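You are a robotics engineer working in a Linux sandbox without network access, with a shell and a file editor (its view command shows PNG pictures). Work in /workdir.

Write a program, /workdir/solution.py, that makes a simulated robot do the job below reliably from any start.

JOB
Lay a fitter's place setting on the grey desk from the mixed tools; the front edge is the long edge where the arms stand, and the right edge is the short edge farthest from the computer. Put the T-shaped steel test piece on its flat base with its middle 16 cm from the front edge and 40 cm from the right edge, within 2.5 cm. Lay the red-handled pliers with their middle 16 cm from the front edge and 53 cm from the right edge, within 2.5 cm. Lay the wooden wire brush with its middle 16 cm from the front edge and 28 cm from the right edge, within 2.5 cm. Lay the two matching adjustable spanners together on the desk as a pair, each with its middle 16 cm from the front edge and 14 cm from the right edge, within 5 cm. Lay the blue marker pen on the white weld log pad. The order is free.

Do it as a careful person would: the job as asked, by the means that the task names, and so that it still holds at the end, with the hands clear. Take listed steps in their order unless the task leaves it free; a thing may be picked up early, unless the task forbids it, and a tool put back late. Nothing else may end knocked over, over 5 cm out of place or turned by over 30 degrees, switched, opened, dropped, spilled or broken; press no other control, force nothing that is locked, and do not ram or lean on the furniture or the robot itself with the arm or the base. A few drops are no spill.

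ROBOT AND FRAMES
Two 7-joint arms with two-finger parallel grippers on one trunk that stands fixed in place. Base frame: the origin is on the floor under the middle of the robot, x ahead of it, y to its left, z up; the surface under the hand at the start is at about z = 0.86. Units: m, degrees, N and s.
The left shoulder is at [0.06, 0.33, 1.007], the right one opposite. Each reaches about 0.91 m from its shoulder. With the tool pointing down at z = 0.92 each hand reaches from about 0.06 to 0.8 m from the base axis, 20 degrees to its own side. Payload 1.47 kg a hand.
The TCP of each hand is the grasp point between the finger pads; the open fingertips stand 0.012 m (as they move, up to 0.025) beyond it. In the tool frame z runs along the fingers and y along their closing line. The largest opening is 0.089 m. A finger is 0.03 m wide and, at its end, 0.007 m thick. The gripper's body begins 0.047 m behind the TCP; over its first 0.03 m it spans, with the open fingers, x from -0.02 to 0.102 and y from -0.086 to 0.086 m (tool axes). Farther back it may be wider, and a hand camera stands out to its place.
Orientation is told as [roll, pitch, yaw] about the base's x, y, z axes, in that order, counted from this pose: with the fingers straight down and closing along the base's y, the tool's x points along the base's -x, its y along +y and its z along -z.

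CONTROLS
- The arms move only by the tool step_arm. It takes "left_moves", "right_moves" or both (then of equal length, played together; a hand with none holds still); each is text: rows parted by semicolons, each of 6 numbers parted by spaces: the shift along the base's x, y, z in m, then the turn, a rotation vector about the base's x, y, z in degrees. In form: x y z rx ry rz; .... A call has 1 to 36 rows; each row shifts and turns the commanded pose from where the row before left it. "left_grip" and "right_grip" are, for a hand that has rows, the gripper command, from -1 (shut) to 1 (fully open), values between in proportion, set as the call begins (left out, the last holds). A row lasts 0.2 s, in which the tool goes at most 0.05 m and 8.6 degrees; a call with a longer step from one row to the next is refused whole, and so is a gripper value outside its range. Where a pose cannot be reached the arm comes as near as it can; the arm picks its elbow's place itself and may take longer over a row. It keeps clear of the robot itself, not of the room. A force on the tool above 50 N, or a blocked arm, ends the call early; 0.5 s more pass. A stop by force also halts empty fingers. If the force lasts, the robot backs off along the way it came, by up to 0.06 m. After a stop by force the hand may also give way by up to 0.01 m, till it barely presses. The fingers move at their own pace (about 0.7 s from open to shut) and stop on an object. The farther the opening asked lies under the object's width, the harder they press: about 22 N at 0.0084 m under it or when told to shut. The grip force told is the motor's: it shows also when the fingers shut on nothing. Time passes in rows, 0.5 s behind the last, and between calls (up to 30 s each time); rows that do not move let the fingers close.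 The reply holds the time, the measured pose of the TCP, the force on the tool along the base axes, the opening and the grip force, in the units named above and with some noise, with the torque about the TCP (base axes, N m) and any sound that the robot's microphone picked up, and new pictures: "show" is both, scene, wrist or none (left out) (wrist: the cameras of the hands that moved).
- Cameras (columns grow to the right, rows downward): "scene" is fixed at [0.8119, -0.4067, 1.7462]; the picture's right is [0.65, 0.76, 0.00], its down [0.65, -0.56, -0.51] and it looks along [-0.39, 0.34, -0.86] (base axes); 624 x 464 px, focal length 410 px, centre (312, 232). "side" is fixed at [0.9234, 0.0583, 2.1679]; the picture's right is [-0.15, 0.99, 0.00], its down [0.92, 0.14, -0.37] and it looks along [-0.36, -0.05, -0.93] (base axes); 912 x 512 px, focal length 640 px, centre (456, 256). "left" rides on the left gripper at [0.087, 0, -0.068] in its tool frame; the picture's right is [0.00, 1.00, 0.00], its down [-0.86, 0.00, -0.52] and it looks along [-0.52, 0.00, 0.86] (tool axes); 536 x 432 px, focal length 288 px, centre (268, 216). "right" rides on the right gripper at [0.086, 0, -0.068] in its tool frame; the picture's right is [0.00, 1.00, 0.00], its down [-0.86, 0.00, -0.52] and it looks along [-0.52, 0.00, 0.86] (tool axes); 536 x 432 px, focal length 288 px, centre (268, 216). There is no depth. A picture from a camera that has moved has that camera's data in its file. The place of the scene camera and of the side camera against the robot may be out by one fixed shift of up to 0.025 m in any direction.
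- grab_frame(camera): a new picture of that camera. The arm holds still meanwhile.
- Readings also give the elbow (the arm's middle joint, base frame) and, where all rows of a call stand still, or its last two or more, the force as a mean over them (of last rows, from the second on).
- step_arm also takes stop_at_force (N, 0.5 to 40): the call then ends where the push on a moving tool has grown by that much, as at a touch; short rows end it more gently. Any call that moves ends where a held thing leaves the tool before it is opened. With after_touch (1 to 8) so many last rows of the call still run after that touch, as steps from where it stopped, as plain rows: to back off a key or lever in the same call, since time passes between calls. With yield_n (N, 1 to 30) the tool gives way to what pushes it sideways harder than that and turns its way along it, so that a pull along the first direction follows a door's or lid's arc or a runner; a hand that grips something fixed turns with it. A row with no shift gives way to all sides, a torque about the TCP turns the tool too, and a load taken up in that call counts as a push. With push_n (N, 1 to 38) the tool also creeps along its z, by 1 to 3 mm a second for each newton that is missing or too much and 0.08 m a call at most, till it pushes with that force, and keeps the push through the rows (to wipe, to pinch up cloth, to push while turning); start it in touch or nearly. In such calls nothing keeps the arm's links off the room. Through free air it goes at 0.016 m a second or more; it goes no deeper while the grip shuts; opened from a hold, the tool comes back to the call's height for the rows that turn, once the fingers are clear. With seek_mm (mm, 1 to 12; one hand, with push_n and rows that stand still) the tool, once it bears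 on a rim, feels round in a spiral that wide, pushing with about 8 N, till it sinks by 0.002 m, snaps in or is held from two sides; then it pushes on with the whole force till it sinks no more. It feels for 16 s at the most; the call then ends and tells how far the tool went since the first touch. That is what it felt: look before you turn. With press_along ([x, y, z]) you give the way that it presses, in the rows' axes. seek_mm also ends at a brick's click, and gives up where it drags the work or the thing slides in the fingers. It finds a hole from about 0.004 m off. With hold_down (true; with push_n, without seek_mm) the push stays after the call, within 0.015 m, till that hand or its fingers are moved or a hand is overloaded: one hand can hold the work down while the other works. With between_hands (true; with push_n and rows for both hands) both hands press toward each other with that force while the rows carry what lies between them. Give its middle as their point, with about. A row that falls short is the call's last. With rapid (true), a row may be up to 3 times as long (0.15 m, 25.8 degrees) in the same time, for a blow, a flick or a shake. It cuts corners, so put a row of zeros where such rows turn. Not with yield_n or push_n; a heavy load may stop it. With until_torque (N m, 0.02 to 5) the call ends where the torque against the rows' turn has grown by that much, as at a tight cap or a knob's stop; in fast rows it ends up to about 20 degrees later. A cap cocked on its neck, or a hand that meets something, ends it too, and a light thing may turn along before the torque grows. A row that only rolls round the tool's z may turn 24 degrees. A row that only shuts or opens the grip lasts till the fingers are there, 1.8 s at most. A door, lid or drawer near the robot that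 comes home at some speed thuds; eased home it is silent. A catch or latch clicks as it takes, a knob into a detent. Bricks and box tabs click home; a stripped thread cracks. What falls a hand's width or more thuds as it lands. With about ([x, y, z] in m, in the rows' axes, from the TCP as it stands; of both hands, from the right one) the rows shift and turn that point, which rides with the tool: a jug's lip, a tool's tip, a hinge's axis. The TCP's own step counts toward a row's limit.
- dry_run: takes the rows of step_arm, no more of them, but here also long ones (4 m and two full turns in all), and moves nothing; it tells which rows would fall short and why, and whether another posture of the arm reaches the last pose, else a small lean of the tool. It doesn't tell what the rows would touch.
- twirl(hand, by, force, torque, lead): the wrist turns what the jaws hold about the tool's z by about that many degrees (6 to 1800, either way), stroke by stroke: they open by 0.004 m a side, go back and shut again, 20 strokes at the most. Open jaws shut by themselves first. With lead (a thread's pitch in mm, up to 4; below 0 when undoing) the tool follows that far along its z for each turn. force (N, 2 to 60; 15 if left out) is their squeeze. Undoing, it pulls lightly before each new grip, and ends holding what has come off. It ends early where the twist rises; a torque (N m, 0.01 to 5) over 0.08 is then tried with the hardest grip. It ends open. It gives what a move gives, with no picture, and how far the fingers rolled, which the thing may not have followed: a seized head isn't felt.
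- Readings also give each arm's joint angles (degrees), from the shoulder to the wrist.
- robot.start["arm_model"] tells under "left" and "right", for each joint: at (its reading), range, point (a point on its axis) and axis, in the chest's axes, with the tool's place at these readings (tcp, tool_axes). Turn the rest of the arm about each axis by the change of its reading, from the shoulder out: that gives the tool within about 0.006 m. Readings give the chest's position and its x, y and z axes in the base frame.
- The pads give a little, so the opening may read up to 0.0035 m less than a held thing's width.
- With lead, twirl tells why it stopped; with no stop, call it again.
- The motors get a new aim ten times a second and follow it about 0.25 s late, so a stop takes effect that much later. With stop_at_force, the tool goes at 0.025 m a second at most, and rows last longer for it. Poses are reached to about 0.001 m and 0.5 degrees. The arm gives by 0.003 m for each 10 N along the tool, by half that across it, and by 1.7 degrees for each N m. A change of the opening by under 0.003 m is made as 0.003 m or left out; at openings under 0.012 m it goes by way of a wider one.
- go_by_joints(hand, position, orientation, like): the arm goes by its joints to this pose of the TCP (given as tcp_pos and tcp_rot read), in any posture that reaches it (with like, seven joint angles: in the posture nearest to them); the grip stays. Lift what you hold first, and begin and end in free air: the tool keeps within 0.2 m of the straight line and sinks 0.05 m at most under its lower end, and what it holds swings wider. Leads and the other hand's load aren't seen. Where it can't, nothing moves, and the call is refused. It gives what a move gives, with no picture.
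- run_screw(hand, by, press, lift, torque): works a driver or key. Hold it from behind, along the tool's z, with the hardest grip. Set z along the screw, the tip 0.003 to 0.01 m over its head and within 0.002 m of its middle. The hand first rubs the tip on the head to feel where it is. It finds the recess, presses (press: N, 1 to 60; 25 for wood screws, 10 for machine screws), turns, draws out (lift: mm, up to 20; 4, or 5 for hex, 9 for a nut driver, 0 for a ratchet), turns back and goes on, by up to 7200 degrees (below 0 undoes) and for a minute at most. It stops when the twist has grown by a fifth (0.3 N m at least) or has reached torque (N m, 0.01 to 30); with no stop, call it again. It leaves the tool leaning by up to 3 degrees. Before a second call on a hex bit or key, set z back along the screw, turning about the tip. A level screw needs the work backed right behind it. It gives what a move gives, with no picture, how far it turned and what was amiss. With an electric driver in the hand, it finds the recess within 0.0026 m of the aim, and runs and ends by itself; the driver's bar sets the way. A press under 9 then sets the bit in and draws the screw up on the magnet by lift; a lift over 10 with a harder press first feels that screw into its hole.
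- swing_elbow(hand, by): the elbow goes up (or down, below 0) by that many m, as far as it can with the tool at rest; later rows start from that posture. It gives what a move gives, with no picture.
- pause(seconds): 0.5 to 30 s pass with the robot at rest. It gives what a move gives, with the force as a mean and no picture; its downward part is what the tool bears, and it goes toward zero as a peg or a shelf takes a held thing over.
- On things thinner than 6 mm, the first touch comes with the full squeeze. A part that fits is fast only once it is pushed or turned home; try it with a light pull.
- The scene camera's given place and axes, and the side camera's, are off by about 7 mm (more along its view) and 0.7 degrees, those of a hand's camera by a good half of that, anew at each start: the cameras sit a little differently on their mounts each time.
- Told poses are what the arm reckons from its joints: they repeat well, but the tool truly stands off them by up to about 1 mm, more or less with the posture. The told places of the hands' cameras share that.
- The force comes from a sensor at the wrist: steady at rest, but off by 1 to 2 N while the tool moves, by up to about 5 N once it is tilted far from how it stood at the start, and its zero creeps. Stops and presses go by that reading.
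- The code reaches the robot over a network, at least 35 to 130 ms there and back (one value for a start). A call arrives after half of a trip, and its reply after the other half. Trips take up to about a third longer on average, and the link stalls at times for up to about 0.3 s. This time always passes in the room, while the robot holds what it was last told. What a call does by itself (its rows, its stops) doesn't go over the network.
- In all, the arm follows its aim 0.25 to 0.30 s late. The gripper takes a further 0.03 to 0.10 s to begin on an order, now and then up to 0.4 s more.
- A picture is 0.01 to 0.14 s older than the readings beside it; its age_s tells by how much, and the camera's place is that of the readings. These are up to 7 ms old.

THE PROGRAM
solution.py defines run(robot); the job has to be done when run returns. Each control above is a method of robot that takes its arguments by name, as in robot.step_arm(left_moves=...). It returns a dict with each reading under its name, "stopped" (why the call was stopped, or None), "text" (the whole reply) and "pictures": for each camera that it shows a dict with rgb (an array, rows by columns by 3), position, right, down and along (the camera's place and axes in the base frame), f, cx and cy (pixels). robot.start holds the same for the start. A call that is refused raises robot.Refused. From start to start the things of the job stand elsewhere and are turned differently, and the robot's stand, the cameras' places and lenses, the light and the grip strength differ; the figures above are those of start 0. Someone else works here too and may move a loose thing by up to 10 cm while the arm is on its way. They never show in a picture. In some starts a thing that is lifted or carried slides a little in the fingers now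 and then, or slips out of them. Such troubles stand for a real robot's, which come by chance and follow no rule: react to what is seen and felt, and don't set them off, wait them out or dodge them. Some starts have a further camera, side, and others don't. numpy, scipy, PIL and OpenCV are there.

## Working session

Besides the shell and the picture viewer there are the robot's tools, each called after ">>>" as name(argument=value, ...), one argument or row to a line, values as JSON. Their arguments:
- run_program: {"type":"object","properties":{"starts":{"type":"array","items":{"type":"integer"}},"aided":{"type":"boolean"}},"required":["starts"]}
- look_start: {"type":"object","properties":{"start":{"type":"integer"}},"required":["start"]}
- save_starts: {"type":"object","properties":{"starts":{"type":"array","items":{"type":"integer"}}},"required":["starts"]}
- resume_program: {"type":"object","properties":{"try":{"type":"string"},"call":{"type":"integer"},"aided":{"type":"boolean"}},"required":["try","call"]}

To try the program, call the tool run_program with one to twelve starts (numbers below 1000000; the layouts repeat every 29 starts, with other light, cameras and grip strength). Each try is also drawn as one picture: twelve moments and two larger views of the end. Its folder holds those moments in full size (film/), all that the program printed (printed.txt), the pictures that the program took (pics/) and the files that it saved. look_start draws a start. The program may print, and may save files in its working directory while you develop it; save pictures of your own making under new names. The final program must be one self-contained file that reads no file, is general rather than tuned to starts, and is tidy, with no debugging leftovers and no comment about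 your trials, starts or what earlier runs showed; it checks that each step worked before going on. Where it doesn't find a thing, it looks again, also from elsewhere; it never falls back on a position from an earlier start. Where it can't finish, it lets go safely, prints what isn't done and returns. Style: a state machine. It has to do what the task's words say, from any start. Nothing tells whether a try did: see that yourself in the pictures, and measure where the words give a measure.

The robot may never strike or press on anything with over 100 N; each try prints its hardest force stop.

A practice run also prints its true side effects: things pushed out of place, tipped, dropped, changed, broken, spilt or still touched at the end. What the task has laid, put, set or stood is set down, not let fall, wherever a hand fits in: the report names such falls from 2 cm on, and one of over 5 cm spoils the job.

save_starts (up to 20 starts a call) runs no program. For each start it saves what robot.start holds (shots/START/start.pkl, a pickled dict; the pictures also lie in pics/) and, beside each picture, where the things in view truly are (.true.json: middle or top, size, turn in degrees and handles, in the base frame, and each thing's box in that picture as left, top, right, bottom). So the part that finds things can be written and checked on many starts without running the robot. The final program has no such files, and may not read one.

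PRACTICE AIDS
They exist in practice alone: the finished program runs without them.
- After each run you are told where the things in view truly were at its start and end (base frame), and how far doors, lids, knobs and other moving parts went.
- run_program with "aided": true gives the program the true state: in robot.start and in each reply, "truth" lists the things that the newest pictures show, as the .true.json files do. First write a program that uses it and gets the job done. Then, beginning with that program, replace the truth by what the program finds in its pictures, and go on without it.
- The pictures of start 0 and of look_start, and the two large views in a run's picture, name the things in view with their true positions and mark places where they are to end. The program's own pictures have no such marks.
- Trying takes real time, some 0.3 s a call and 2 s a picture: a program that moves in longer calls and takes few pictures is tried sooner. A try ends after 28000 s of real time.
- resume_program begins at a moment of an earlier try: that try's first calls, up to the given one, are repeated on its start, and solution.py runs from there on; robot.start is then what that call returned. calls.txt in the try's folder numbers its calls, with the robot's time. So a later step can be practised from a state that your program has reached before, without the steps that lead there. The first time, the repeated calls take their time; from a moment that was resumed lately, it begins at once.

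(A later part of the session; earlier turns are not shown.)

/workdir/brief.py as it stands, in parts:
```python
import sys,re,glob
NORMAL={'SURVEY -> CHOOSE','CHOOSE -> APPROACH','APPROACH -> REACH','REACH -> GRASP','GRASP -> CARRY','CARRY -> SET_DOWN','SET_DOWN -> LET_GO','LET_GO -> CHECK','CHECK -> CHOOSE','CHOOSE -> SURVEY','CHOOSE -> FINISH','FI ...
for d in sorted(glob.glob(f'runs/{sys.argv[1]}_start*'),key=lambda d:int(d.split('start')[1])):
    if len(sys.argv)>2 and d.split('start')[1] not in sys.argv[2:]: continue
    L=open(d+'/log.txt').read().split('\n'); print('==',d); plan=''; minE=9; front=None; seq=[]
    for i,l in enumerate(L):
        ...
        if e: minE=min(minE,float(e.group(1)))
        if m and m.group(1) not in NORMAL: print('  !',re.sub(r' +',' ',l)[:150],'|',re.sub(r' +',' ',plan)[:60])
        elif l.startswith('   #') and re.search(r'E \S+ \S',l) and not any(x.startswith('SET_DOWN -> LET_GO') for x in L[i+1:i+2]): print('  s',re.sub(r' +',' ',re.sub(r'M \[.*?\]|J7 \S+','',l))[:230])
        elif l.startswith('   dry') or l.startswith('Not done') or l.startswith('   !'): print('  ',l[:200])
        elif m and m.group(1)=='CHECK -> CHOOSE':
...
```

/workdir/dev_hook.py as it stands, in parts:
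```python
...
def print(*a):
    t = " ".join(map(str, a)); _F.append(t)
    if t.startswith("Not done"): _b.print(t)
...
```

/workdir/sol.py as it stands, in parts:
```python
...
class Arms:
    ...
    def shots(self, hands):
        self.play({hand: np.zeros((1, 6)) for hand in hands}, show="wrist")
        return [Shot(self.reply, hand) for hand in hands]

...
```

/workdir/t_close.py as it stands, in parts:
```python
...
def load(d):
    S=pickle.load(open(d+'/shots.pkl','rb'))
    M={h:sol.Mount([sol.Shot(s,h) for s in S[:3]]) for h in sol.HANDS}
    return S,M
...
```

```bash
cd /workdir; python3 brief.py 016 | cut -c1-200
```

```text
== runs/016_start1
  s  #37 t94 l n20 g-0.10 [0.7382, 0.0049, 0.8974] [-0.1, 28.3, -169.9] F [-0.2, -0.2, 0.9] w 0.0396 0.7 E 0.266 stopped in row 20 (left hand): the force on the tool changed by as much as was asked; t
  ! REACH -> LET_GO cpu0.0 adjustable spanner [ 0.747 0.007 190.375] s0.77 err [-2. 1. 0.] z0.868 tilt0 | adjustable spanner left grip [ 0.005 0. 0.03 0. 28. 0. ] fro
  c  adjustable spanner [ 0.678 0.011 189.625] s0.82 err [-1. 0. 1.] z0.868 tilt0 offgoal [320. 288.] 10
   pliL adjR adjL adjR marL steR wirR | elbow room 0.052
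== runs/016_start3
  s  #27 t72 r n27 g9.00 [0.409, -0.3111, 0.9201] [-0.3, 21.1, -179.1] F [-0.4, 0.7, 0.2] w 0.0 21.1 E -0.0569 stopped in row 26 (right hand): the held thing left the tool; the commanded pose is now t
  ! CARRY -> LET_GO cpu0.0  | adjustable spanner right grip [ 0.004 -0. 0.03 0. 21. 180. ]
  c  adjustable spanner [ 0.394 -0.266 4.25 ] s0.76 err [-0. 1. 1.] z0.868 tilt0 offgoal [-16. 77.] 4
      ! nb REACH marker pen s0.13 d[5. 4.] -3 share 0.90
  ! REACH -> LET_GO cpu0.0 marker pen [ 0.459 0.259 20.938] s0.93 err [-20. -52. -3.] z0.869 tilt0 | marker pen left grip [ 0. 0. 0.028 0. 0. 180. ] from [ 0.462
  c  marker pen [ 0.479 0.312 23.688] s0.92 err [ 0. 1. -0.] z0.869 tilt0 offgoal [-228. 28.] 16
   pliL adjR adjR marL marL wirR adjR steL | elbow room 0.191
== runs/016_start4
  s  #27 t67 r n22 g9.00 [0.7842, -0.215, 0.9185] [-0.4, 28.3, 152.0] F [-0.6, -0.7, -1.5] w 0.0 22.6 E 0.276 stopped in row 4 (right hand): the held thing left the tool; the commanded pose is now the
  ! CARRY -> LET_GO cpu0.0  | adjustable spanner right grip [ 0.005 0. 0.03 0. 28. 0. ] fr
  c  adjustable spanner [ 0.832 -0.203 151.312] s0.70 err [-2. 1. 1.] z0.868 tilt0 offgoal [373. 89.] -29
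  s  #51 t114 l n32 g9.00 [0.7593, 0.0758, 0.9238] [-0.2, 27.9, -167.0] F [-0.6, 0.2, 0.3] w 0.0 20.3 E 0.2558 stopped in row 4 (left hand): the held thing left the tool; the commanded pose is now the
  ! CARRY -> LET_GO cpu0.0  | adjustable spanner left grip [ 0.005 0. 0.03 0. 28. 0. ] fro
  c  adjustable spanner [ 0.794 0.082 193.125] s0.82 err [ 0. -2. 0.] z0.868 tilt0 offgoal [335. 310.] 13
  s  #86 t186 l n24 g9.00 [0.5392, -0.0504, 0.9292] [0.1, 0.5, 102.3] F [-0.5, 0.3, 0.0] w 0.0 22.7 E 0.1631 stopped in row 5 (left hand): the held thing left the tool; the commanded pose is now the m
  ! CARRY -> LET_GO cpu0.0  | steel test piece left grip [0. 0.005 0.041 0. 0. 0. ] from [
  c  steel test piece [ 0.572 -0.067 90. ] s0.90 err [-0. 2. 0.] z0.882 tilt0 offgoal [114. -67.] -90
   pliL adjR adjR adjL adjL marL steL steL wirR | elbow room 0.155
== runs/016_start5
   adjR adjL marL pliL steR wirR | elbow room 0.094
== runs/016_start17
  s  #14 t41 r n18 g9.00 [0.464, -0.2812, 0.9146] [0.4, 0.5, -171.9] F [0.0, -0.1, 0.4] w 0.0 19.8 E 0.0709 stopped in row 13 (right hand): the held thing left the tool; the commanded pose is now the 
  ! CARRY -> LET_GO cpu0.0  | adjustable spanner right grip [ 0.003 0. 0.026 0. 0. 180. ] 
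  c  adjustable spanner [ 0.51 -0.287 9.625] s0.64 err [-1. -3. 2.] z0.868 tilt0 offgoal [100. -9.] 10
      ! nb REACH steel test piece s0.25 d[4. 5.] -4 share 0.54
  ! REACH -> LET_GO cpu0.0 steel test piece [ 0.568 0.082 89.625] s0.86 err [-51. -21. 2.] z0.882 tilt0 | steel test piece right grip [ 0. 0.005 0.041 0. 0. 180. ] fr
  c  steel test piece [ 0.619 0.104 87.438] s0.72 err [-0. 1. -1.] z0.882 tilt0 offgoal [208. 154.] 88
  s  #62 t146 l n6 g9.00 [0.4112, -0.0458, 0.9058] [0.0, -0.1, 179.7] F [0.0, -0.3, -3.6] w 0.0048 27.1 E 0.149 stopped in row 6 (left hand): the force on the tool changed by as much as was asked; the
  s  #87 t200 r n26 g9.00 [0.6825, -0.308, 0.932] [0.5, -0.1, 179.6] F [-0.2, -0.2, 0.2] w 0.0 20.2 E 0.2601 stopped in row 9 (right hand): the held thing left the tool; the commanded pose is now the 
  ! CARRY -> LET_GO cpu0.0  | wire brush right grip [ 0.035 0. 0.039 0. 0. 180. ] from [ 0
  c  wire brush [ 0.589 -0.303 -1.688] s0.90 err [-3. 2. 0.] z0.88 tilt85 offgoal [ 179. -133.] -1
   adjR adjR pliL steR steL marL wirR wirR adjR adjR | elbow room 0.139
== runs/016_start23
  e  adjustable spanner [ 0.82 -0.27 193.875] s0.72 fl0.0 err [-12. 6. -0.] z0.868 tilt0
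   adjR adjL marL steR pliL wirR | elbow room 0.118
== runs/016_start24
   adjR adjR marL pliL steR wirR | elbow room 0.069
== runs/016_start25
   adjR marL steR pliL wirR adjR adjR | elbow room 0.086
== runs/016_start27
  s  #27 t66 l n10 g9.00 [0.4638, 0.1536, 0.9123] [-0.2, 0.3, -179.5] F [0.3, 0.3, 0.0] w 0.0 18.7 E 0.1001 stopped in row 5 (left hand): the held thing left the tool; the commanded pose is now the me
  ! CARRY -> LET_GO cpu0.0  | pliers left grip [ 0.008 0. 0.024 0. 0. 180. ] from [ 0.49 0
  c  pliers [0.485 0.208 1.688] s0.90 err [1. 0. 1.] z0.868 tilt1 offgoal [ 73. 127.] 2
  s  #76 t166 r n36 g9.00 [0.6915, 0.0058, 0.9231] [-0.2, -21.4, -5.2] F [0.2, 0.6, 0.9] w 0.0 20.1 E 0.2561 stopped in row 6 (right hand): the held thing left the tool; the commanded pose is now the 
  ! CARRY -> LET_GO cpu0.0  | adjustable spanner right grip [ 0.002 0. 0.03 0. -21. 180. ]
  c  adjustable spanner [ 0.732 -0.025 173.312] s0.65 err [ 2. -4. -1.] z0.868 tilt0 offgoal [320. 252.] 173
  s  #100 t215 r n21 g9.00 [0.5701, -0.1786, 0.9284] [0.1, 13.9, -179.7] F [0.4, 0.6, 0.4] w 0.0 22.4 E 0.133 stopped in row 17 (right hand): the held thing left the tool; the commanded pose is now th
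  ! CARRY -> LET_GO cpu0.0  | wire brush right grip [ 0.039 -0. 0.041 0. 14. 180. ] from [
  c  wire brush [ 0.601 -0.182 2.938] s0.95 err [-2. -0. -0.] z0.88 tilt0 offgoal [189. -14.] 3
   adjR pliL pliL marL steR adjR adjR wirR wirR | elbow room 0.078
== runs/016_start28
   adjR adjL pliL marL steL wirR | elbow room 0.056
```

```bash
cd /workdir; cat > verdict.py <<'EOF'
import pickle,numpy as np
def verdict(d):
    S=pickle.load(open(d+'/shots.pkl','rb'))
    if not S or 'truth' not in S[0]: return 'no truth'
    def gather(shots):
        T=[]
        for s in shots:
            for t in s['truth']:
                c=np.array(t.get('centre',t.get('top')))
                if not any(u['name']==t['name'] and np.linalg.norm(u['c']-c)<.02 for u in T): T.append(dict(t,c=c))
        return T
    n=0
    while len(S[-1-n]['pictures'])==2 and n<len(S)-1: n+=1
    A,B=gather(S[:3]),gather(S[-n:])
    top=[t for t in A+B if 'desk' in t['name'] and 'top' in t['name']][0]['c']; out=[]; bad=False
    for name,dd,tol,cnt in (('steel test piece',.4,25,1),('pliers',.53,25,1),('wire brush',.28,25,1),('adjustable spanner',.14,50,2)):
        ts=[t for t in B if t['name']==name]; bad|=len(ts)!=cnt
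        for t in ts:
            e=1000*np.linalg.norm(t['c'][:2]-[top[0]-.18,top[1]-.3+dd]); bad|=e>tol; out.append(f"{name[:3]} {e:.0f}"+(f" tilt{t['tilt']}" if t['tilt']>4 else ''))
    m=[t for t in B if t['name']=='marker pen']; p=[t for t in B if t['name']=='weld log pad']
    if m and p: e=1000*np.linalg.norm(m[0]['c'][:2]-p[0]['c'][:2]); out.append(f'mar {e:.0f}'); bad|=abs(m[0]['c'][2]-.881)>.002
    else: bad=True
    for t in B:
        if t['name'] in('spanner','hex key','weld log pad'):
            for u in A:
                if u['name']==t['name']:
                    e=1000*np.linalg.norm(u['c']-t['c']); a=abs((u['yaw']-t['yaw']+180)%360-180)
                    if e>4 or a>3: out.append(f"[{t['name']} moved {e:.0f} {a:.0f}]")
    return ('BAD ' if bad else 'ok ')+', '.join(out)
EOF
python3 - <<'EOF'
s=open('brief.py').read()
s=s.replace("import sys,re,glob","import sys,re,glob\nfrom verdict import verdict")
s=s.replace("print('==',d);","print('==',d[5:],verdict(d));")
# terse: slips and nudges are only counted
s=s.replace("        if m and m.group(1) not in NORMAL:","        if 'held thing left' in l: continue\n        if m and m.group(1)=='CARRY -> LET_GO': seq[-1]+='(slip)'; skip=True\n        elif m and m.group(1)=='REACH -> LET_GO': seq[-1]+='(reach)'; skip=True\n        elif m and m.group(1)=='CHECK -> CHOOSE' and skip: skip=False\n        elif m and m.group(1) not in NORMAL:")
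s=s.replace("plan=''; minE","plan=''; skip=False; minE").replace("or l.startswith('   !')","or (l.startswith('   !') and 'REACH' not in l)")
s=s.replace("re.sub(r' +',' ',re.sub(r'M \\[.*?\\]|J7 \\S+','',l))[:230]","re.sub(r' +',' ',re.sub(r'M \\[.*?\\]|J7 \\S+|stopped in row \\d+ \\(.*?\\):|the force on the tool changed by as much.*','',l))[:160]")
open('brief.py','w').write(s)
EOF
python3 brief.py 016 | cut -c1-200
```

```text
== 016_start1 ok ste 1, pli 7, wir 2, adj 30, adj 33, mar 3
  s  #37 t94 l n20 g-0.10 [0.7382, 0.0049, 0.8974] [-0.1, 28.3, -169.9] F [-0.2, -0.2, 0.9] w 0.0396 0.7 E 0.266 
   pliL adjR adjL(reach) adjR marL steR wirR | elbow room 0.052
== 016_start3 ok ste 2, pli 9, wir 3, adj 30, adj 34, mar 3
   pliL adjR(slip) adjR marL(reach) marL wirR adjR steL | elbow room 0.191
== 016_start4 ok ste 0, pli 7, wir 2, adj 32, adj 33, mar 1
   pliL adjR(slip) adjR adjL(slip) adjL marL steL(slip) steL wirR | elbow room 0.155
== 016_start5 ok ste 4, pli 10, wir 2, adj 32, adj 30, mar 24
   adjR adjL marL pliL steR wirR | elbow room 0.094
== 016_start17 ok ste 3, pli 7, wir 3 tilt83, adj 30, adj 34, mar 5
  s  #62 t146 l n6 g9.00 [0.4112, -0.0458, 0.9058] [0.0, -0.1, 179.7] F [0.0, -0.3, -3.6] w 0.0048 27.1 E 0.149 
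   adjR(slip) adjR pliL steR(reach) steL marL wirR(slip) wirR adjR adjR | elbow room 0.139
== 016_start23 ok ste 0, pli 8, wir 2, adj 32, adj 32, mar 1
  e  adjustable spanner [ 0.82 -0.27 193.875] s0.72 fl0.0 err [-12. 6. -0.] z0.868 tilt0
   adjR adjL marL steR pliL wirR | elbow room 0.118
== 016_start24 ok ste 2, pli 10, wir 0, adj 33, adj 31, mar 2
   adjR adjR marL pliL steR wirR | elbow room 0.069
== 016_start25 ok ste 2, pli 7, wir 1, adj 32, adj 32, mar 4
   adjR marL steR pliL wirR adjR adjR | elbow room 0.086
== 016_start27 ok ste 6, pli 8, wir 1, adj 33, adj 32, mar 1
   adjR pliL(slip) pliL marL steR adjR(slip) adjR wirR(slip) wirR | elbow room 0.078
== 016_start28 ok ste 1, pli 8, wir 3, adj 34, adj 32, mar 3, [weld log pad moved 6 0]
   adjR adjL pliL marL steL wirR | elbow room 0.056
```

>>> run_program(
  starts=[101,102,103,104,105,106,107,108,109,110,111,112],
  aided=true,
)

```text
start 101: the program ran to its end; ended at 222 s after 91 calls; force stops 0; side effects: none; picture: runs/017_start101/film.png
truly, at the start (base frame, m): steel test piece middle [0.451, 0.012, 0.882], turned 90.0 degrees; grey desk top top [0.54, -0.1, 0.86], turned 0.0 degrees; pliers middle [0.281, 0.167, 0.868], turned 0.0 degrees; wire brush middle [0.664, -0.363, 0.88], turned 0.0 degrees; adjustable spanner middle [0.74, -0.174, 0.868], turned 151.0 degrees; adjustable spanner middle [0.615, 0.04, 0.868], turned 0.0 degrees; marker pen middle [0.388, 0.35, 0.869], turned -134.0 degrees; weld log pad middle [0.586, 0.27, 0.866], turned 118.0 degrees; spanner middle [0.645, -0.065, 0.864], turned 0.0 degrees
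truly, at the end (base frame, m): steel test piece middle [0.36, 0.002, 0.882], turned 0.0 degrees; grey desk top top [0.54, -0.1, 0.86], turned 0.0 degrees; pliers middle [0.357, 0.124, 0.868], turned 1.0 degrees; wire brush middle [0.359, -0.118, 0.88], turned 0.0 degrees; adjustable spanner middle [0.363, -0.29, 0.868], turned 180.0 degrees; adjustable spanner middle [0.362, -0.226, 0.868], turned -180.0 degrees; marker pen middle [0.586, 0.272, 0.881], turned -62.0 degrees; weld log pad middle [0.586, 0.27, 0.866], turned 118.0 degrees; spanner middle [0.645, -0.065, 0.864], turned 0.0 degrees
truly, parts that move: desk drawer slides from 0 (shut) to 85 (open) mm: 0 at the start, 0 to 0 on the way, 0 at the end

start 102: the program ran to its end; ended at 233 s after 101 calls; force stops 0; side effects: none; picture: runs/017_start102/film.png
truly, at the start (base frame, m): steel test piece middle [0.483, 0.073, 0.882], turned 90.0 degrees; grey desk top top [0.59, -0.1, 0.86], turned 0.0 degrees; pliers middle [0.414, 0.322, 0.868], turned 0.0 degrees; wire brush middle [0.686, -0.323, 0.88], turned 0.0 degrees; adjustable spanner middle [0.721, -0.218, 0.868], turned -30.0 degrees; adjustable spanner middle [0.718, 0.009, 0.868], turned -37.0 degrees; marker pen middle [0.28, 0.35, 0.869], turned 74.0 degrees; weld log pad middle [0.682, 0.269, 0.866], turned 75.0 degrees
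truly, at the end (base frame, m): steel test piece middle [0.411, 0.001, 0.882], turned 0.0 degrees; grey desk top top [0.59, -0.1, 0.86], turned 0.0 degrees; pliers middle [0.412, 0.123, 0.868], turned -1.0 degrees; wire brush middle [0.408, -0.119, 0.88], turned 0.0 degrees; adjustable spanner middle [0.408, -0.294, 0.868], turned 0.0 degrees; adjustable spanner middle [0.411, -0.229, 0.868], turned -1.0 degrees; marker pen middle [0.684, 0.272, 0.881], turned 75.0 degrees; weld log pad middle [0.682, 0.269, 0.866], turned 75.0 degrees
truly, parts that move: desk drawer slides from 0 (shut) to 85 (open) mm: 0 at the start, 0 to 0 on the way, 0 at the end

start 103: the program ran to its end; ended at 233 s after 101 calls; force stops 0; side effects: none; picture: runs/017_start103/film.png
truly, at the start (base frame, m): steel test piece middle [0.485, 0.041, 0.882], turned 90.0 degrees; grey desk top top [0.59, -0.15, 0.86], turned 0.0 degrees; pliers middle [0.41, 0.167, 0.868], turned 0.0 degrees; wire brush middle [0.586, -0.301, 0.88], turned 0.0 degrees; adjustable spanner middle [0.715, -0.231, 0.868], turned 176.0 degrees; adjustable spanner middle [0.7, -0.058, 0.868], turned 0.0 degrees; marker pen middle [0.47, 0.268, 0.869], turned -73.0 degrees; weld log pad middle [0.762, 0.282, 0.866], turned -129.0 degrees
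truly, at the end (base frame, m): steel test piece middle [0.41, -0.047, 0.882], turned 0.0 degrees; grey desk top top [0.59, -0.15, 0.86], turned 0.0 degrees; pliers middle [0.412, 0.074, 0.868], turned 0.0 degrees; wire brush middle [0.409, -0.167, 0.88], turned 0.0 degrees; adjustable spanner middle [0.409, -0.276, 0.868], turned 180.0 degrees; adjustable spanner middle [0.412, -0.34, 0.868], turned 179.0 degrees; marker pen middle [0.763, 0.284, 0.881], turned -129.0 degrees; weld log pad middle [0.762, 0.282, 0.866], turned -129.0 degrees; spanner middle [0.73, -0.163, 0.864], turned 0.0 degrees
truly, parts that move: desk drawer slides from 0 (shut) to 85 (open) mm: 0 at the start, 0 to 0 on the way, 0 at the end

start 104: the program ran to its end; ended at 295 s after 133 calls; force stops 0; side effects: none; picture: runs/017_start104/film.png
truly, at the start (base frame, m): steel test piece middle [0.569, 0.081, 0.882], turned 90.0 degrees; grey desk top top [0.59, -0.15, 0.86], turned 0.0 degrees; pliers middle [0.375, 0.186, 0.868], turned 0.0 degrees; wire brush middle [0.535, -0.404, 0.88], turned 0.0 degrees; adjustable spanner middle [0.713, -0.289, 0.868], turned 13.0 degrees; adjustable spanner middle [0.742, -0.066, 0.868], turned -162.0 degrees; marker pen middle [0.36, 0.314, 0.869], turned 133.0 degrees; weld log pad middle [0.82, 0.266, 0.866], turned -137.0 degrees; spanner middle [0.73, -0.168, 0.864], turned 0.0 degrees
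truly, at the end (base frame, m): steel test piece middle [0.41, -0.046, 0.882], turned 0.0 degrees; grey desk top top [0.59, -0.15, 0.86], turned 0.0 degrees; pliers middle [0.413, 0.076, 0.868], turned 0.0 degrees; wire brush middle [0.408, -0.167, 0.88], turned 0.0 degrees; adjustable spanner middle [0.4, -0.274, 0.868], turned -2.0 degrees; adjustable spanner middle [0.411, -0.338, 0.868], turned 0.0 degrees; marker pen middle [0.824, 0.268, 0.881], turned 28.0 degrees; weld log pad middle [0.82, 0.266, 0.866], turned -137.0 degrees; spanner middle [0.73, -0.168, 0.864], turned 0.0 degrees
truly, parts that move: desk drawer slides from 0 (shut) to 85 (open) mm: 0 at the start, 0 to 0 on the way, 0 at the end

start 105: the program ran to its end; ended at 294 s after 124 calls; force stops 0; side effects: none; picture: runs/017_start105/film.png
truly, at the start (base frame, m): steel test piece middle [0.541, 0.122, 0.882], turned 90.0 degrees; grey desk top top [0.59, -0.1, 0.86], turned 0.0 degrees; pliers middle [0.331, 0.093, 0.868], turned 0.0 degrees; wire brush middle [0.76, -0.339, 0.88], turned 0.0 degrees; adjustable spanner middle [0.755, -0.158, 0.868], turned -14.0 degrees; adjustable spanner middle [0.783, 0.014, 0.868], turned -179.0 degrees; marker pen middle [0.394, 0.299, 0.869], turned -178.0 degrees; weld log pad middle [0.681, 0.322, 0.866], turned -93.0 degrees
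truly, at the end (base frame, m): steel test piece middle [0.411, 0.0, 0.882], turned 0.0 degrees; grey desk top top [0.59, -0.1, 0.86], turned 0.0 degrees; pliers middle [0.41, 0.122, 0.868], turned -1.0 degrees; wire brush middle [0.41, -0.12, 0.88], turned 0.0 degrees; adjustable spanner middle [0.41, -0.294, 0.868], turned 0.0 degrees; adjustable spanner middle [0.41, -0.228, 0.868], turned -1.0 degrees; marker pen middle [0.68, 0.324, 0.881], turned -93.0 degrees; weld log pad middle [0.681, 0.322, 0.866], turned -93.0 degrees
truly, parts that move: desk drawer slides from 0 (shut) to 85 (open) mm: 0 at the start, 0 to 0 on the way, 0 at the end

start 106: the program ran to its end; ended at 203 s after 88 calls; force stops 0; side effects: none; picture: runs/017_start106/film.png
truly, at the start (base frame, m): steel test piece middle [0.463, -0.08, 0.882], turned 90.0 degrees; grey desk top top [0.54, -0.15, 0.86], turned 0.0 degrees; pliers middle [0.408, 0.159, 0.868], turned 0.0 degrees; wire brush middle [0.573, -0.278, 0.88], turned 0.0 degrees; adjustable spanner middle [0.716, -0.212, 0.868], turned -179.0 degrees; adjustable spanner middle [0.709, -0.005, 0.868], turned -8.0 degrees; marker pen middle [0.314, 0.34, 0.869], turned -33.0 degrees; weld log pad middle [0.726, 0.279, 0.866], turned -2.0 degrees; spanner middle [0.645, -0.115, 0.864], turned 0.0 degrees
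truly, at the end (base frame, m): steel test piece middle [0.361, -0.05, 0.882], turned -180.0 degrees; grey desk top top [0.54, -0.15, 0.86], turned 0.0 degrees; pliers middle [0.363, 0.072, 0.868], turned 0.0 degrees; wire brush middle [0.36, -0.17, 0.88], turned -1.0 degrees; adjustable spanner middle [0.363, -0.342, 0.868], turned 179.0 degrees; adjustable spanner middle [0.364, -0.277, 0.868], turned 180.0 degrees; marker pen middle [0.726, 0.278, 0.881], turned -2.0 degrees; weld log pad middle [0.726, 0.279, 0.866], turned -2.0 degrees; spanner middle [0.645, -0.115, 0.864], turned 0.0 degrees
truly, parts that move: desk drawer slides from 0 (shut) to 85 (open) mm: 0 at the start, 0 to 0 on the way, 0 at the end

start 107: the program ran to its end; ended at 277 s after 131 calls; force stops 0; side effects: none; picture: runs/017_start107/film.png
truly, at the start (base frame, m): steel test piece middle [0.627, 0.07, 0.882], turned 90.0 degrees; grey desk top top [0.59, -0.05, 0.86], turned 0.0 degrees; pliers middle [0.472, 0.245, 0.868], turned 0.0 degrees; wire brush middle [0.793, -0.274, 0.88], turned 0.0 degrees; adjustable spanner middle [0.833, -0.127, 0.868], turned 27.0 degrees; adjustable spanner middle [0.813, 0.054, 0.868], turned -5.0 degrees; marker pen middle [0.507, 0.342, 0.869], turned -158.0 degrees; weld log pad middle [0.817, 0.374, 0.866], turned -2.0 degrees
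truly, at the end (base frame, m): steel test piece middle [0.41, 0.052, 0.882], turned 0.0 degrees; grey desk top top [0.59, -0.05, 0.86], turned 0.0 degrees; pliers middle [0.408, 0.174, 0.868], turned 0.0 degrees; wire brush middle [0.408, -0.068, 0.88], turned 0.0 degrees; adjustable spanner middle [0.408, -0.175, 0.868], turned 0.0 degrees; adjustable spanner middle [0.408, -0.242, 0.868], turned 0.0 degrees; marker pen middle [0.815, 0.376, 0.881], turned 178.0 degrees; weld log pad middle [0.817, 0.374, 0.866], turned -2.0 degrees
truly, parts that move: desk drawer slides from 0 (shut) to 85 (open) mm: 0 at the start, 0 to 0 on the way, 0 at the end

start 108: the program ran to its end; ended at 252 s after 110 calls; force stops 0; side effects: none; picture: runs/017_start108/film.png
truly, at the start (base frame, m): steel test piece middle [0.445, -0.02, 0.882], turned 90.0 degrees; grey desk top top [0.54, -0.2, 0.86], turned 0.0 degrees; pliers middle [0.41, 0.175, 0.868], turned 0.0 degrees; wire brush middle [0.524, -0.354, 0.88], turned 0.0 degrees; adjustable spanner middle [0.804, -0.283, 0.868], turned 161.0 degrees; adjustable spanner middle [0.782, -0.075, 0.868], turned 17.0 degrees; marker pen middle [0.35, 0.271, 0.869], turned 152.0 degrees; weld log pad middle [0.647, 0.235, 0.866], turned 8.0 degrees
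truly, at the end (base frame, m): steel test piece middle [0.361, -0.102, 0.882], turned 0.0 degrees; grey desk top top [0.54, -0.2, 0.86], turned 0.0 degrees; pliers middle [0.362, 0.019, 0.868], turned -1.0 degrees; wire brush middle [0.359, -0.223, 0.88], turned 0.0 degrees; adjustable spanner middle [0.362, -0.394, 0.868], turned -180.0 degrees; adjustable spanner middle [0.358, -0.329, 0.868], turned 180.0 degrees; marker pen middle [0.655, 0.236, 0.881], turned -171.0 degrees; weld log pad middle [0.647, 0.235, 0.866], turned 8.0 degrees; spanner middle [0.727, -0.165, 0.864], turned 0.0 degrees
truly, parts that move: desk drawer slides from 0 (shut) to 85 (open) mm: 0 at the start, 0 to 0 on the way, 0 at the end

start 109: the program ran to its end; ended at 284 s after 123 calls; force stops 0; side effects: none; picture: runs/017_start109/film.png
truly, at the start (base frame, m): steel test piece middle [0.525, 0.065, 0.882], turned 90.0 degrees; grey desk top top [0.54, -0.1, 0.86], turned 0.0 degrees; pliers middle [0.325, 0.258, 0.868], turned 0.0 degrees; wire brush middle [0.645, -0.27, 0.88], turned 0.0 degrees; adjustable spanner middle [0.745, -0.17, 0.868], turned 0.0 degrees; adjustable spanner middle [0.793, 0.01, 0.868], turned -9.0 degrees; marker pen middle [0.514, 0.375, 0.869], turned 72.0 degrees; weld log pad middle [0.752, 0.327, 0.866], turned -124.0 degrees
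truly, at the end (base frame, m): steel test piece middle [0.361, 0.001, 0.882], turned 0.0 degrees; grey desk top top [0.54, -0.1, 0.86], turned 0.0 degrees; pliers middle [0.357, 0.123, 0.868], turned 1.0 degrees; wire brush middle [0.358, -0.12, 0.88], turned 0.0 degrees; adjustable spanner middle [0.36, -0.293, 0.868], turned -1.0 degrees; adjustable spanner middle [0.358, -0.228, 0.868], turned -1.0 degrees; marker pen middle [0.753, 0.324, 0.881], turned 56.0 degrees; weld log pad middle [0.752, 0.327, 0.866], turned -124.0 degrees
truly, parts that move: desk drawer slides from 0 (shut) to 85 (open) mm: 0 at the start, 0 to 0 on the way, 0 at the end

start 110: the program ran to its end; ended at 206 s after 88 calls; force stops 0; side effects: none; picture: runs/017_start110/film.png
truly, at the start (base frame, m): steel test piece middle [0.454, 0.046, 0.882], turned 90.0 degrees; grey desk top top [0.59, -0.15, 0.86], turned 0.0 degrees; pliers middle [0.389, 0.173, 0.868], turned 0.0 degrees; wire brush middle [0.592, -0.413, 0.88], turned 0.0 degrees; adjustable spanner middle [0.832, -0.276, 0.868], turned -166.0 degrees; adjustable spanner middle [0.811, 0.02, 0.868], turned -168.0 degrees; marker pen middle [0.368, 0.284, 0.869], turned 88.0 degrees; weld log pad middle [0.612, 0.262, 0.866], turned 177.0 degrees
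truly, at the end (base frame, m): steel test piece middle [0.41, -0.049, 0.882], turned 0.0 degrees; grey desk top top [0.59, -0.15, 0.86], turned 0.0 degrees; pliers middle [0.411, 0.072, 0.868], turned 0.0 degrees; wire brush middle [0.407, -0.17, 0.88], turned 0.0 degrees; adjustable spanner middle [0.409, -0.341, 0.868], turned 179.0 degrees; adjustable spanner middle [0.408, -0.276, 0.868], turned -180.0 degrees; marker pen middle [0.613, 0.263, 0.881], turned 177.0 degrees; weld log pad middle [0.612, 0.262, 0.866], turned 177.0 degrees; spanner middle [0.73, -0.147, 0.864], turned 0.0 degrees
truly, parts that move: desk drawer slides from 0 (shut) to 85 (open) mm: 0 at the start, 0 to 0 on the way, 0 at the end

start 111: the program ran to its end; ended at 201 s after 88 calls; force stops 0; side effects: none; picture: runs/017_start111/film.png
truly, at the start (base frame, m): steel test piece middle [0.534, 0.029, 0.882], turned 90.0 degrees; grey desk top top [0.59, -0.15, 0.86], turned 0.0 degrees; pliers middle [0.369, 0.222, 0.868], turned 0.0 degrees; wire brush middle [0.759, -0.416, 0.88], turned 0.0 degrees; adjustable spanner middle [0.71, -0.254, 0.868], turned -57.0 degrees; adjustable spanner middle [0.715, 0.024, 0.868], turned 84.0 degrees; marker pen middle [0.293, 0.325, 0.869], turned -35.0 degrees; weld log pad middle [0.667, 0.281, 0.866], turned -164.0 degrees
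truly, at the end (base frame, m): steel test piece middle [0.414, -0.051, 0.882], turned 0.0 degrees; grey desk top top [0.59, -0.15, 0.86], turned 0.0 degrees; pliers middle [0.403, 0.072, 0.868], turned 0.0 degrees; wire brush middle [0.412, -0.17, 0.88], turned 0.0 degrees; adjustable spanner middle [0.413, -0.344, 0.868], turned -1.0 degrees; adjustable spanner middle [0.413, -0.28, 0.868], turned 0.0 degrees; marker pen middle [0.671, 0.279, 0.881], turned 17.0 degrees; weld log pad middle [0.667, 0.28, 0.866], turned -164.0 degrees
truly, parts that move: desk drawer slides from 0 (shut) to 85 (open) mm: 0 at the start, 0 to 0 on the way, 0 at the end

start 112: the program ran to its end; ended at 247 s after 111 calls; force stops 0; side effects: none; picture: runs/017_start112/film.png
truly, at the start (base frame, m): steel test piece middle [0.383, 0.008, 0.882], turned 90.0 degrees; grey desk top top [0.54, -0.2, 0.86], turned 0.0 degrees; pliers middle [0.385, 0.17, 0.868], turned 0.0 degrees; wire brush middle [0.464, -0.427, 0.88], turned 0.0 degrees; adjustable spanner middle [0.756, -0.42, 0.868], turned 48.0 degrees; adjustable spanner middle [0.76, -0.097, 0.868], turned -152.0 degrees; marker pen middle [0.284, 0.278, 0.869], turned 129.0 degrees; weld log pad middle [0.616, 0.223, 0.866], turned -170.0 degrees
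truly, at the end (base frame, m): steel test piece middle [0.363, -0.098, 0.882], turned 0.0 degrees; grey desk top top [0.54, -0.2, 0.86], turned 0.0 degrees; pliers middle [0.361, 0.024, 0.868], turned 0.0 degrees; wire brush middle [0.36, -0.219, 0.88], turned 0.0 degrees; adjustable spanner middle [0.366, -0.328, 0.868], turned 0.0 degrees; adjustable spanner middle [0.36, -0.39, 0.868], turned 180.0 degrees; marker pen middle [0.618, 0.224, 0.881], turned -169.0 degrees; weld log pad middle [0.616, 0.223, 0.866], turned -170.0 degrees; spanner middle [0.68, -0.202, 0.864], turned 0.0 degrees
truly, parts that move: desk drawer slides from 0 (shut) to 85 (open) mm: 0 at the start, 0 to 0 on the way, 0 at the end
```

```bash
cd /workdir; python3 brief.py 017 | cut -c1-200
```

```text
== 017_start101 ok ste 2, pli 7, wir 2, adj 30, adj 34, mar 2
   adjR pliR adjL marL steR wirR | elbow room 0.144
== 017_start102 ok ste 1, pli 7, wir 2, adj 34, adj 31, mar 4
   adjR adjL(slip) adjR steR pliL marL wirR | elbow room 0.026
== 017_start103 ok ste 3, pli 6, wir 3, adj 34, adj 30, mar 2
   marL wirR(slip) adjR steR pliL wirR adjR | elbow room 0.167
== 017_start104 ok ste 4, pli 5, wir 4, adj 37, adj 28, mar 4
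   adjR(reach) pliL adjR(slip) adjR(slip) adjR steL marL wirR adjR adjR | elbow room 0.134
== 017_start105 ok ste 1, pli 8, wir 0, adj 34, adj 32, mar 2
   adjR(slip) adjR pliL marL adjR(reach) steL wirR adjL adjR | elbow room 0.126
== 017_start106 ok ste 1, pli 9, wir 0, adj 32, adj 33, mar 1
   pliL marL steL wirR adjR adjR | elbow room 0.085
== 017_start107 ok ste 2, pli 6, wir 3, adj 35, adj 32, mar 3
  e CHECK -> CHOOSE cpu0.6 adjustable spanner [ 0.803 -0.211 20. ] s0.77 err [-3. 9. 1.] z0.868 tilt0 offgoal [394. 29.] 20
   pliL adjR(slip) adjR(reach) adjL marL steL wirR(slip) wirR adjR(slip) adjR | elbow room 0.173
== 017_start108 ok ste 2, pli 11, wir 3, adj 34, adj 31, mar 8
  s  #11 t36 l n22 g-0.19 [0.3493, 0.2706, 0.8915] [0.1, 0.3, 152.6] F [0.2, 0.3, 0.1] w 0.0356 0.1 E -0.032 
  e CHECK -> CHOOSE cpu0.2 marker pen [ 0.283 0.258 157.375] s0.90 err [-9. 3. 0.] z0.869 tilt0 offgoal [-364. 24.] -31
  e APPROACH -> REACH cpu0.2 marker pen [ 0.283 0.258 157.438] s0.90 err [-9. 3. 0.] z0.869 tilt0
  e CHECK -> CHOOSE cpu0.4 marker pen [ 0.646 0.233 189.438] s0.79 err [-9. -3. 0.] z0.881 tilt0 offgoal [-1. -1.] 1
   marL(reach) marL wirR adjR steR pliL adjR adjR | elbow room 0.099
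== 017_start109 ok ste 1, pli 8, wir 2, adj 33, adj 32, mar 3
   adjR pliR adjL(slip) adjL(slip) adjL marL steL wirR(slip) wirR | elbow room 0.231
== 017_start110 ok ste 1, pli 8, wir 3, adj 31, adj 34, mar 1
   adjR adjL marL steR pliR wirR | elbow room 0.154
== 017_start111 ok ste 4, pli 11, wir 2, adj 34, adj 30, mar 4
   adjR adjR marL pliL steL wirR | elbow room 0.067
== 017_start112 ok ste 4, pli 6, wir 1, adj 33, adj 30, mar 2
  s  #15 t46 r n6 g9.00 [0.3664, -0.327, 0.8926] [0.1, 7.1, 180.0] F [0.2, 0.0, -2.0] w 0.0207 23.1 E -0.0499 
   adjR marL steR(slip) steR pliL wirR(reach) adjR wirR | elbow room 0.082
```

```bash
cd /workdir && ls && wc -l src/*.py && cat build.sh && cat dev.sh && awk 'length>100 {print FILENAME": "FNR": "length}' src/*.py
```

```text
brief.py
build.sh
cam.py
dataset.py
dev.sh
dev_hook.py
exp1.py
exp2.py
exp3.py
exp4.py
explore_lib.py
fingerfit.py
mont.py
pic.py
pics
plans.sh
rect.py
runs
score.py
sheet.py
shots
sol.py
solution.py
src
start0
t_bfit.py
t_bfit2.py
t_brush.py
t_cab.py
t_close.py
t_dbg.py
t_desk.py
t_find.py
t_mean.py
t_near.py
t_plan.py
t_reach.py
t_shapes.py
t_splay.py
t_top.py
truth_tab.py
v
verdict.py
   72 src/a_base.py
  165 src/b_view.py
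  213 src/c_kinds.py
  187 src/d_find.py
  112 src/e_places.py
  319 src/f_plan.py
   99 src/g_arms.py
  256 src/h_machine.py
 1423 total
#!/bin/bash
cd /workdir; cat src/*.py > ${1:-sol.py}
#!/bin/bash
cd /workdir; ./build.sh; cat sol.py dev_hook.py > solution.py
src/d_find.py: 20: 101
src/e_places.py: 105: 101
src/e_places.py: 107: 101
src/f_plan.py: 313: 101
src/g_arms.py: 19: 102
src/h_machine.py: 63: 104
```

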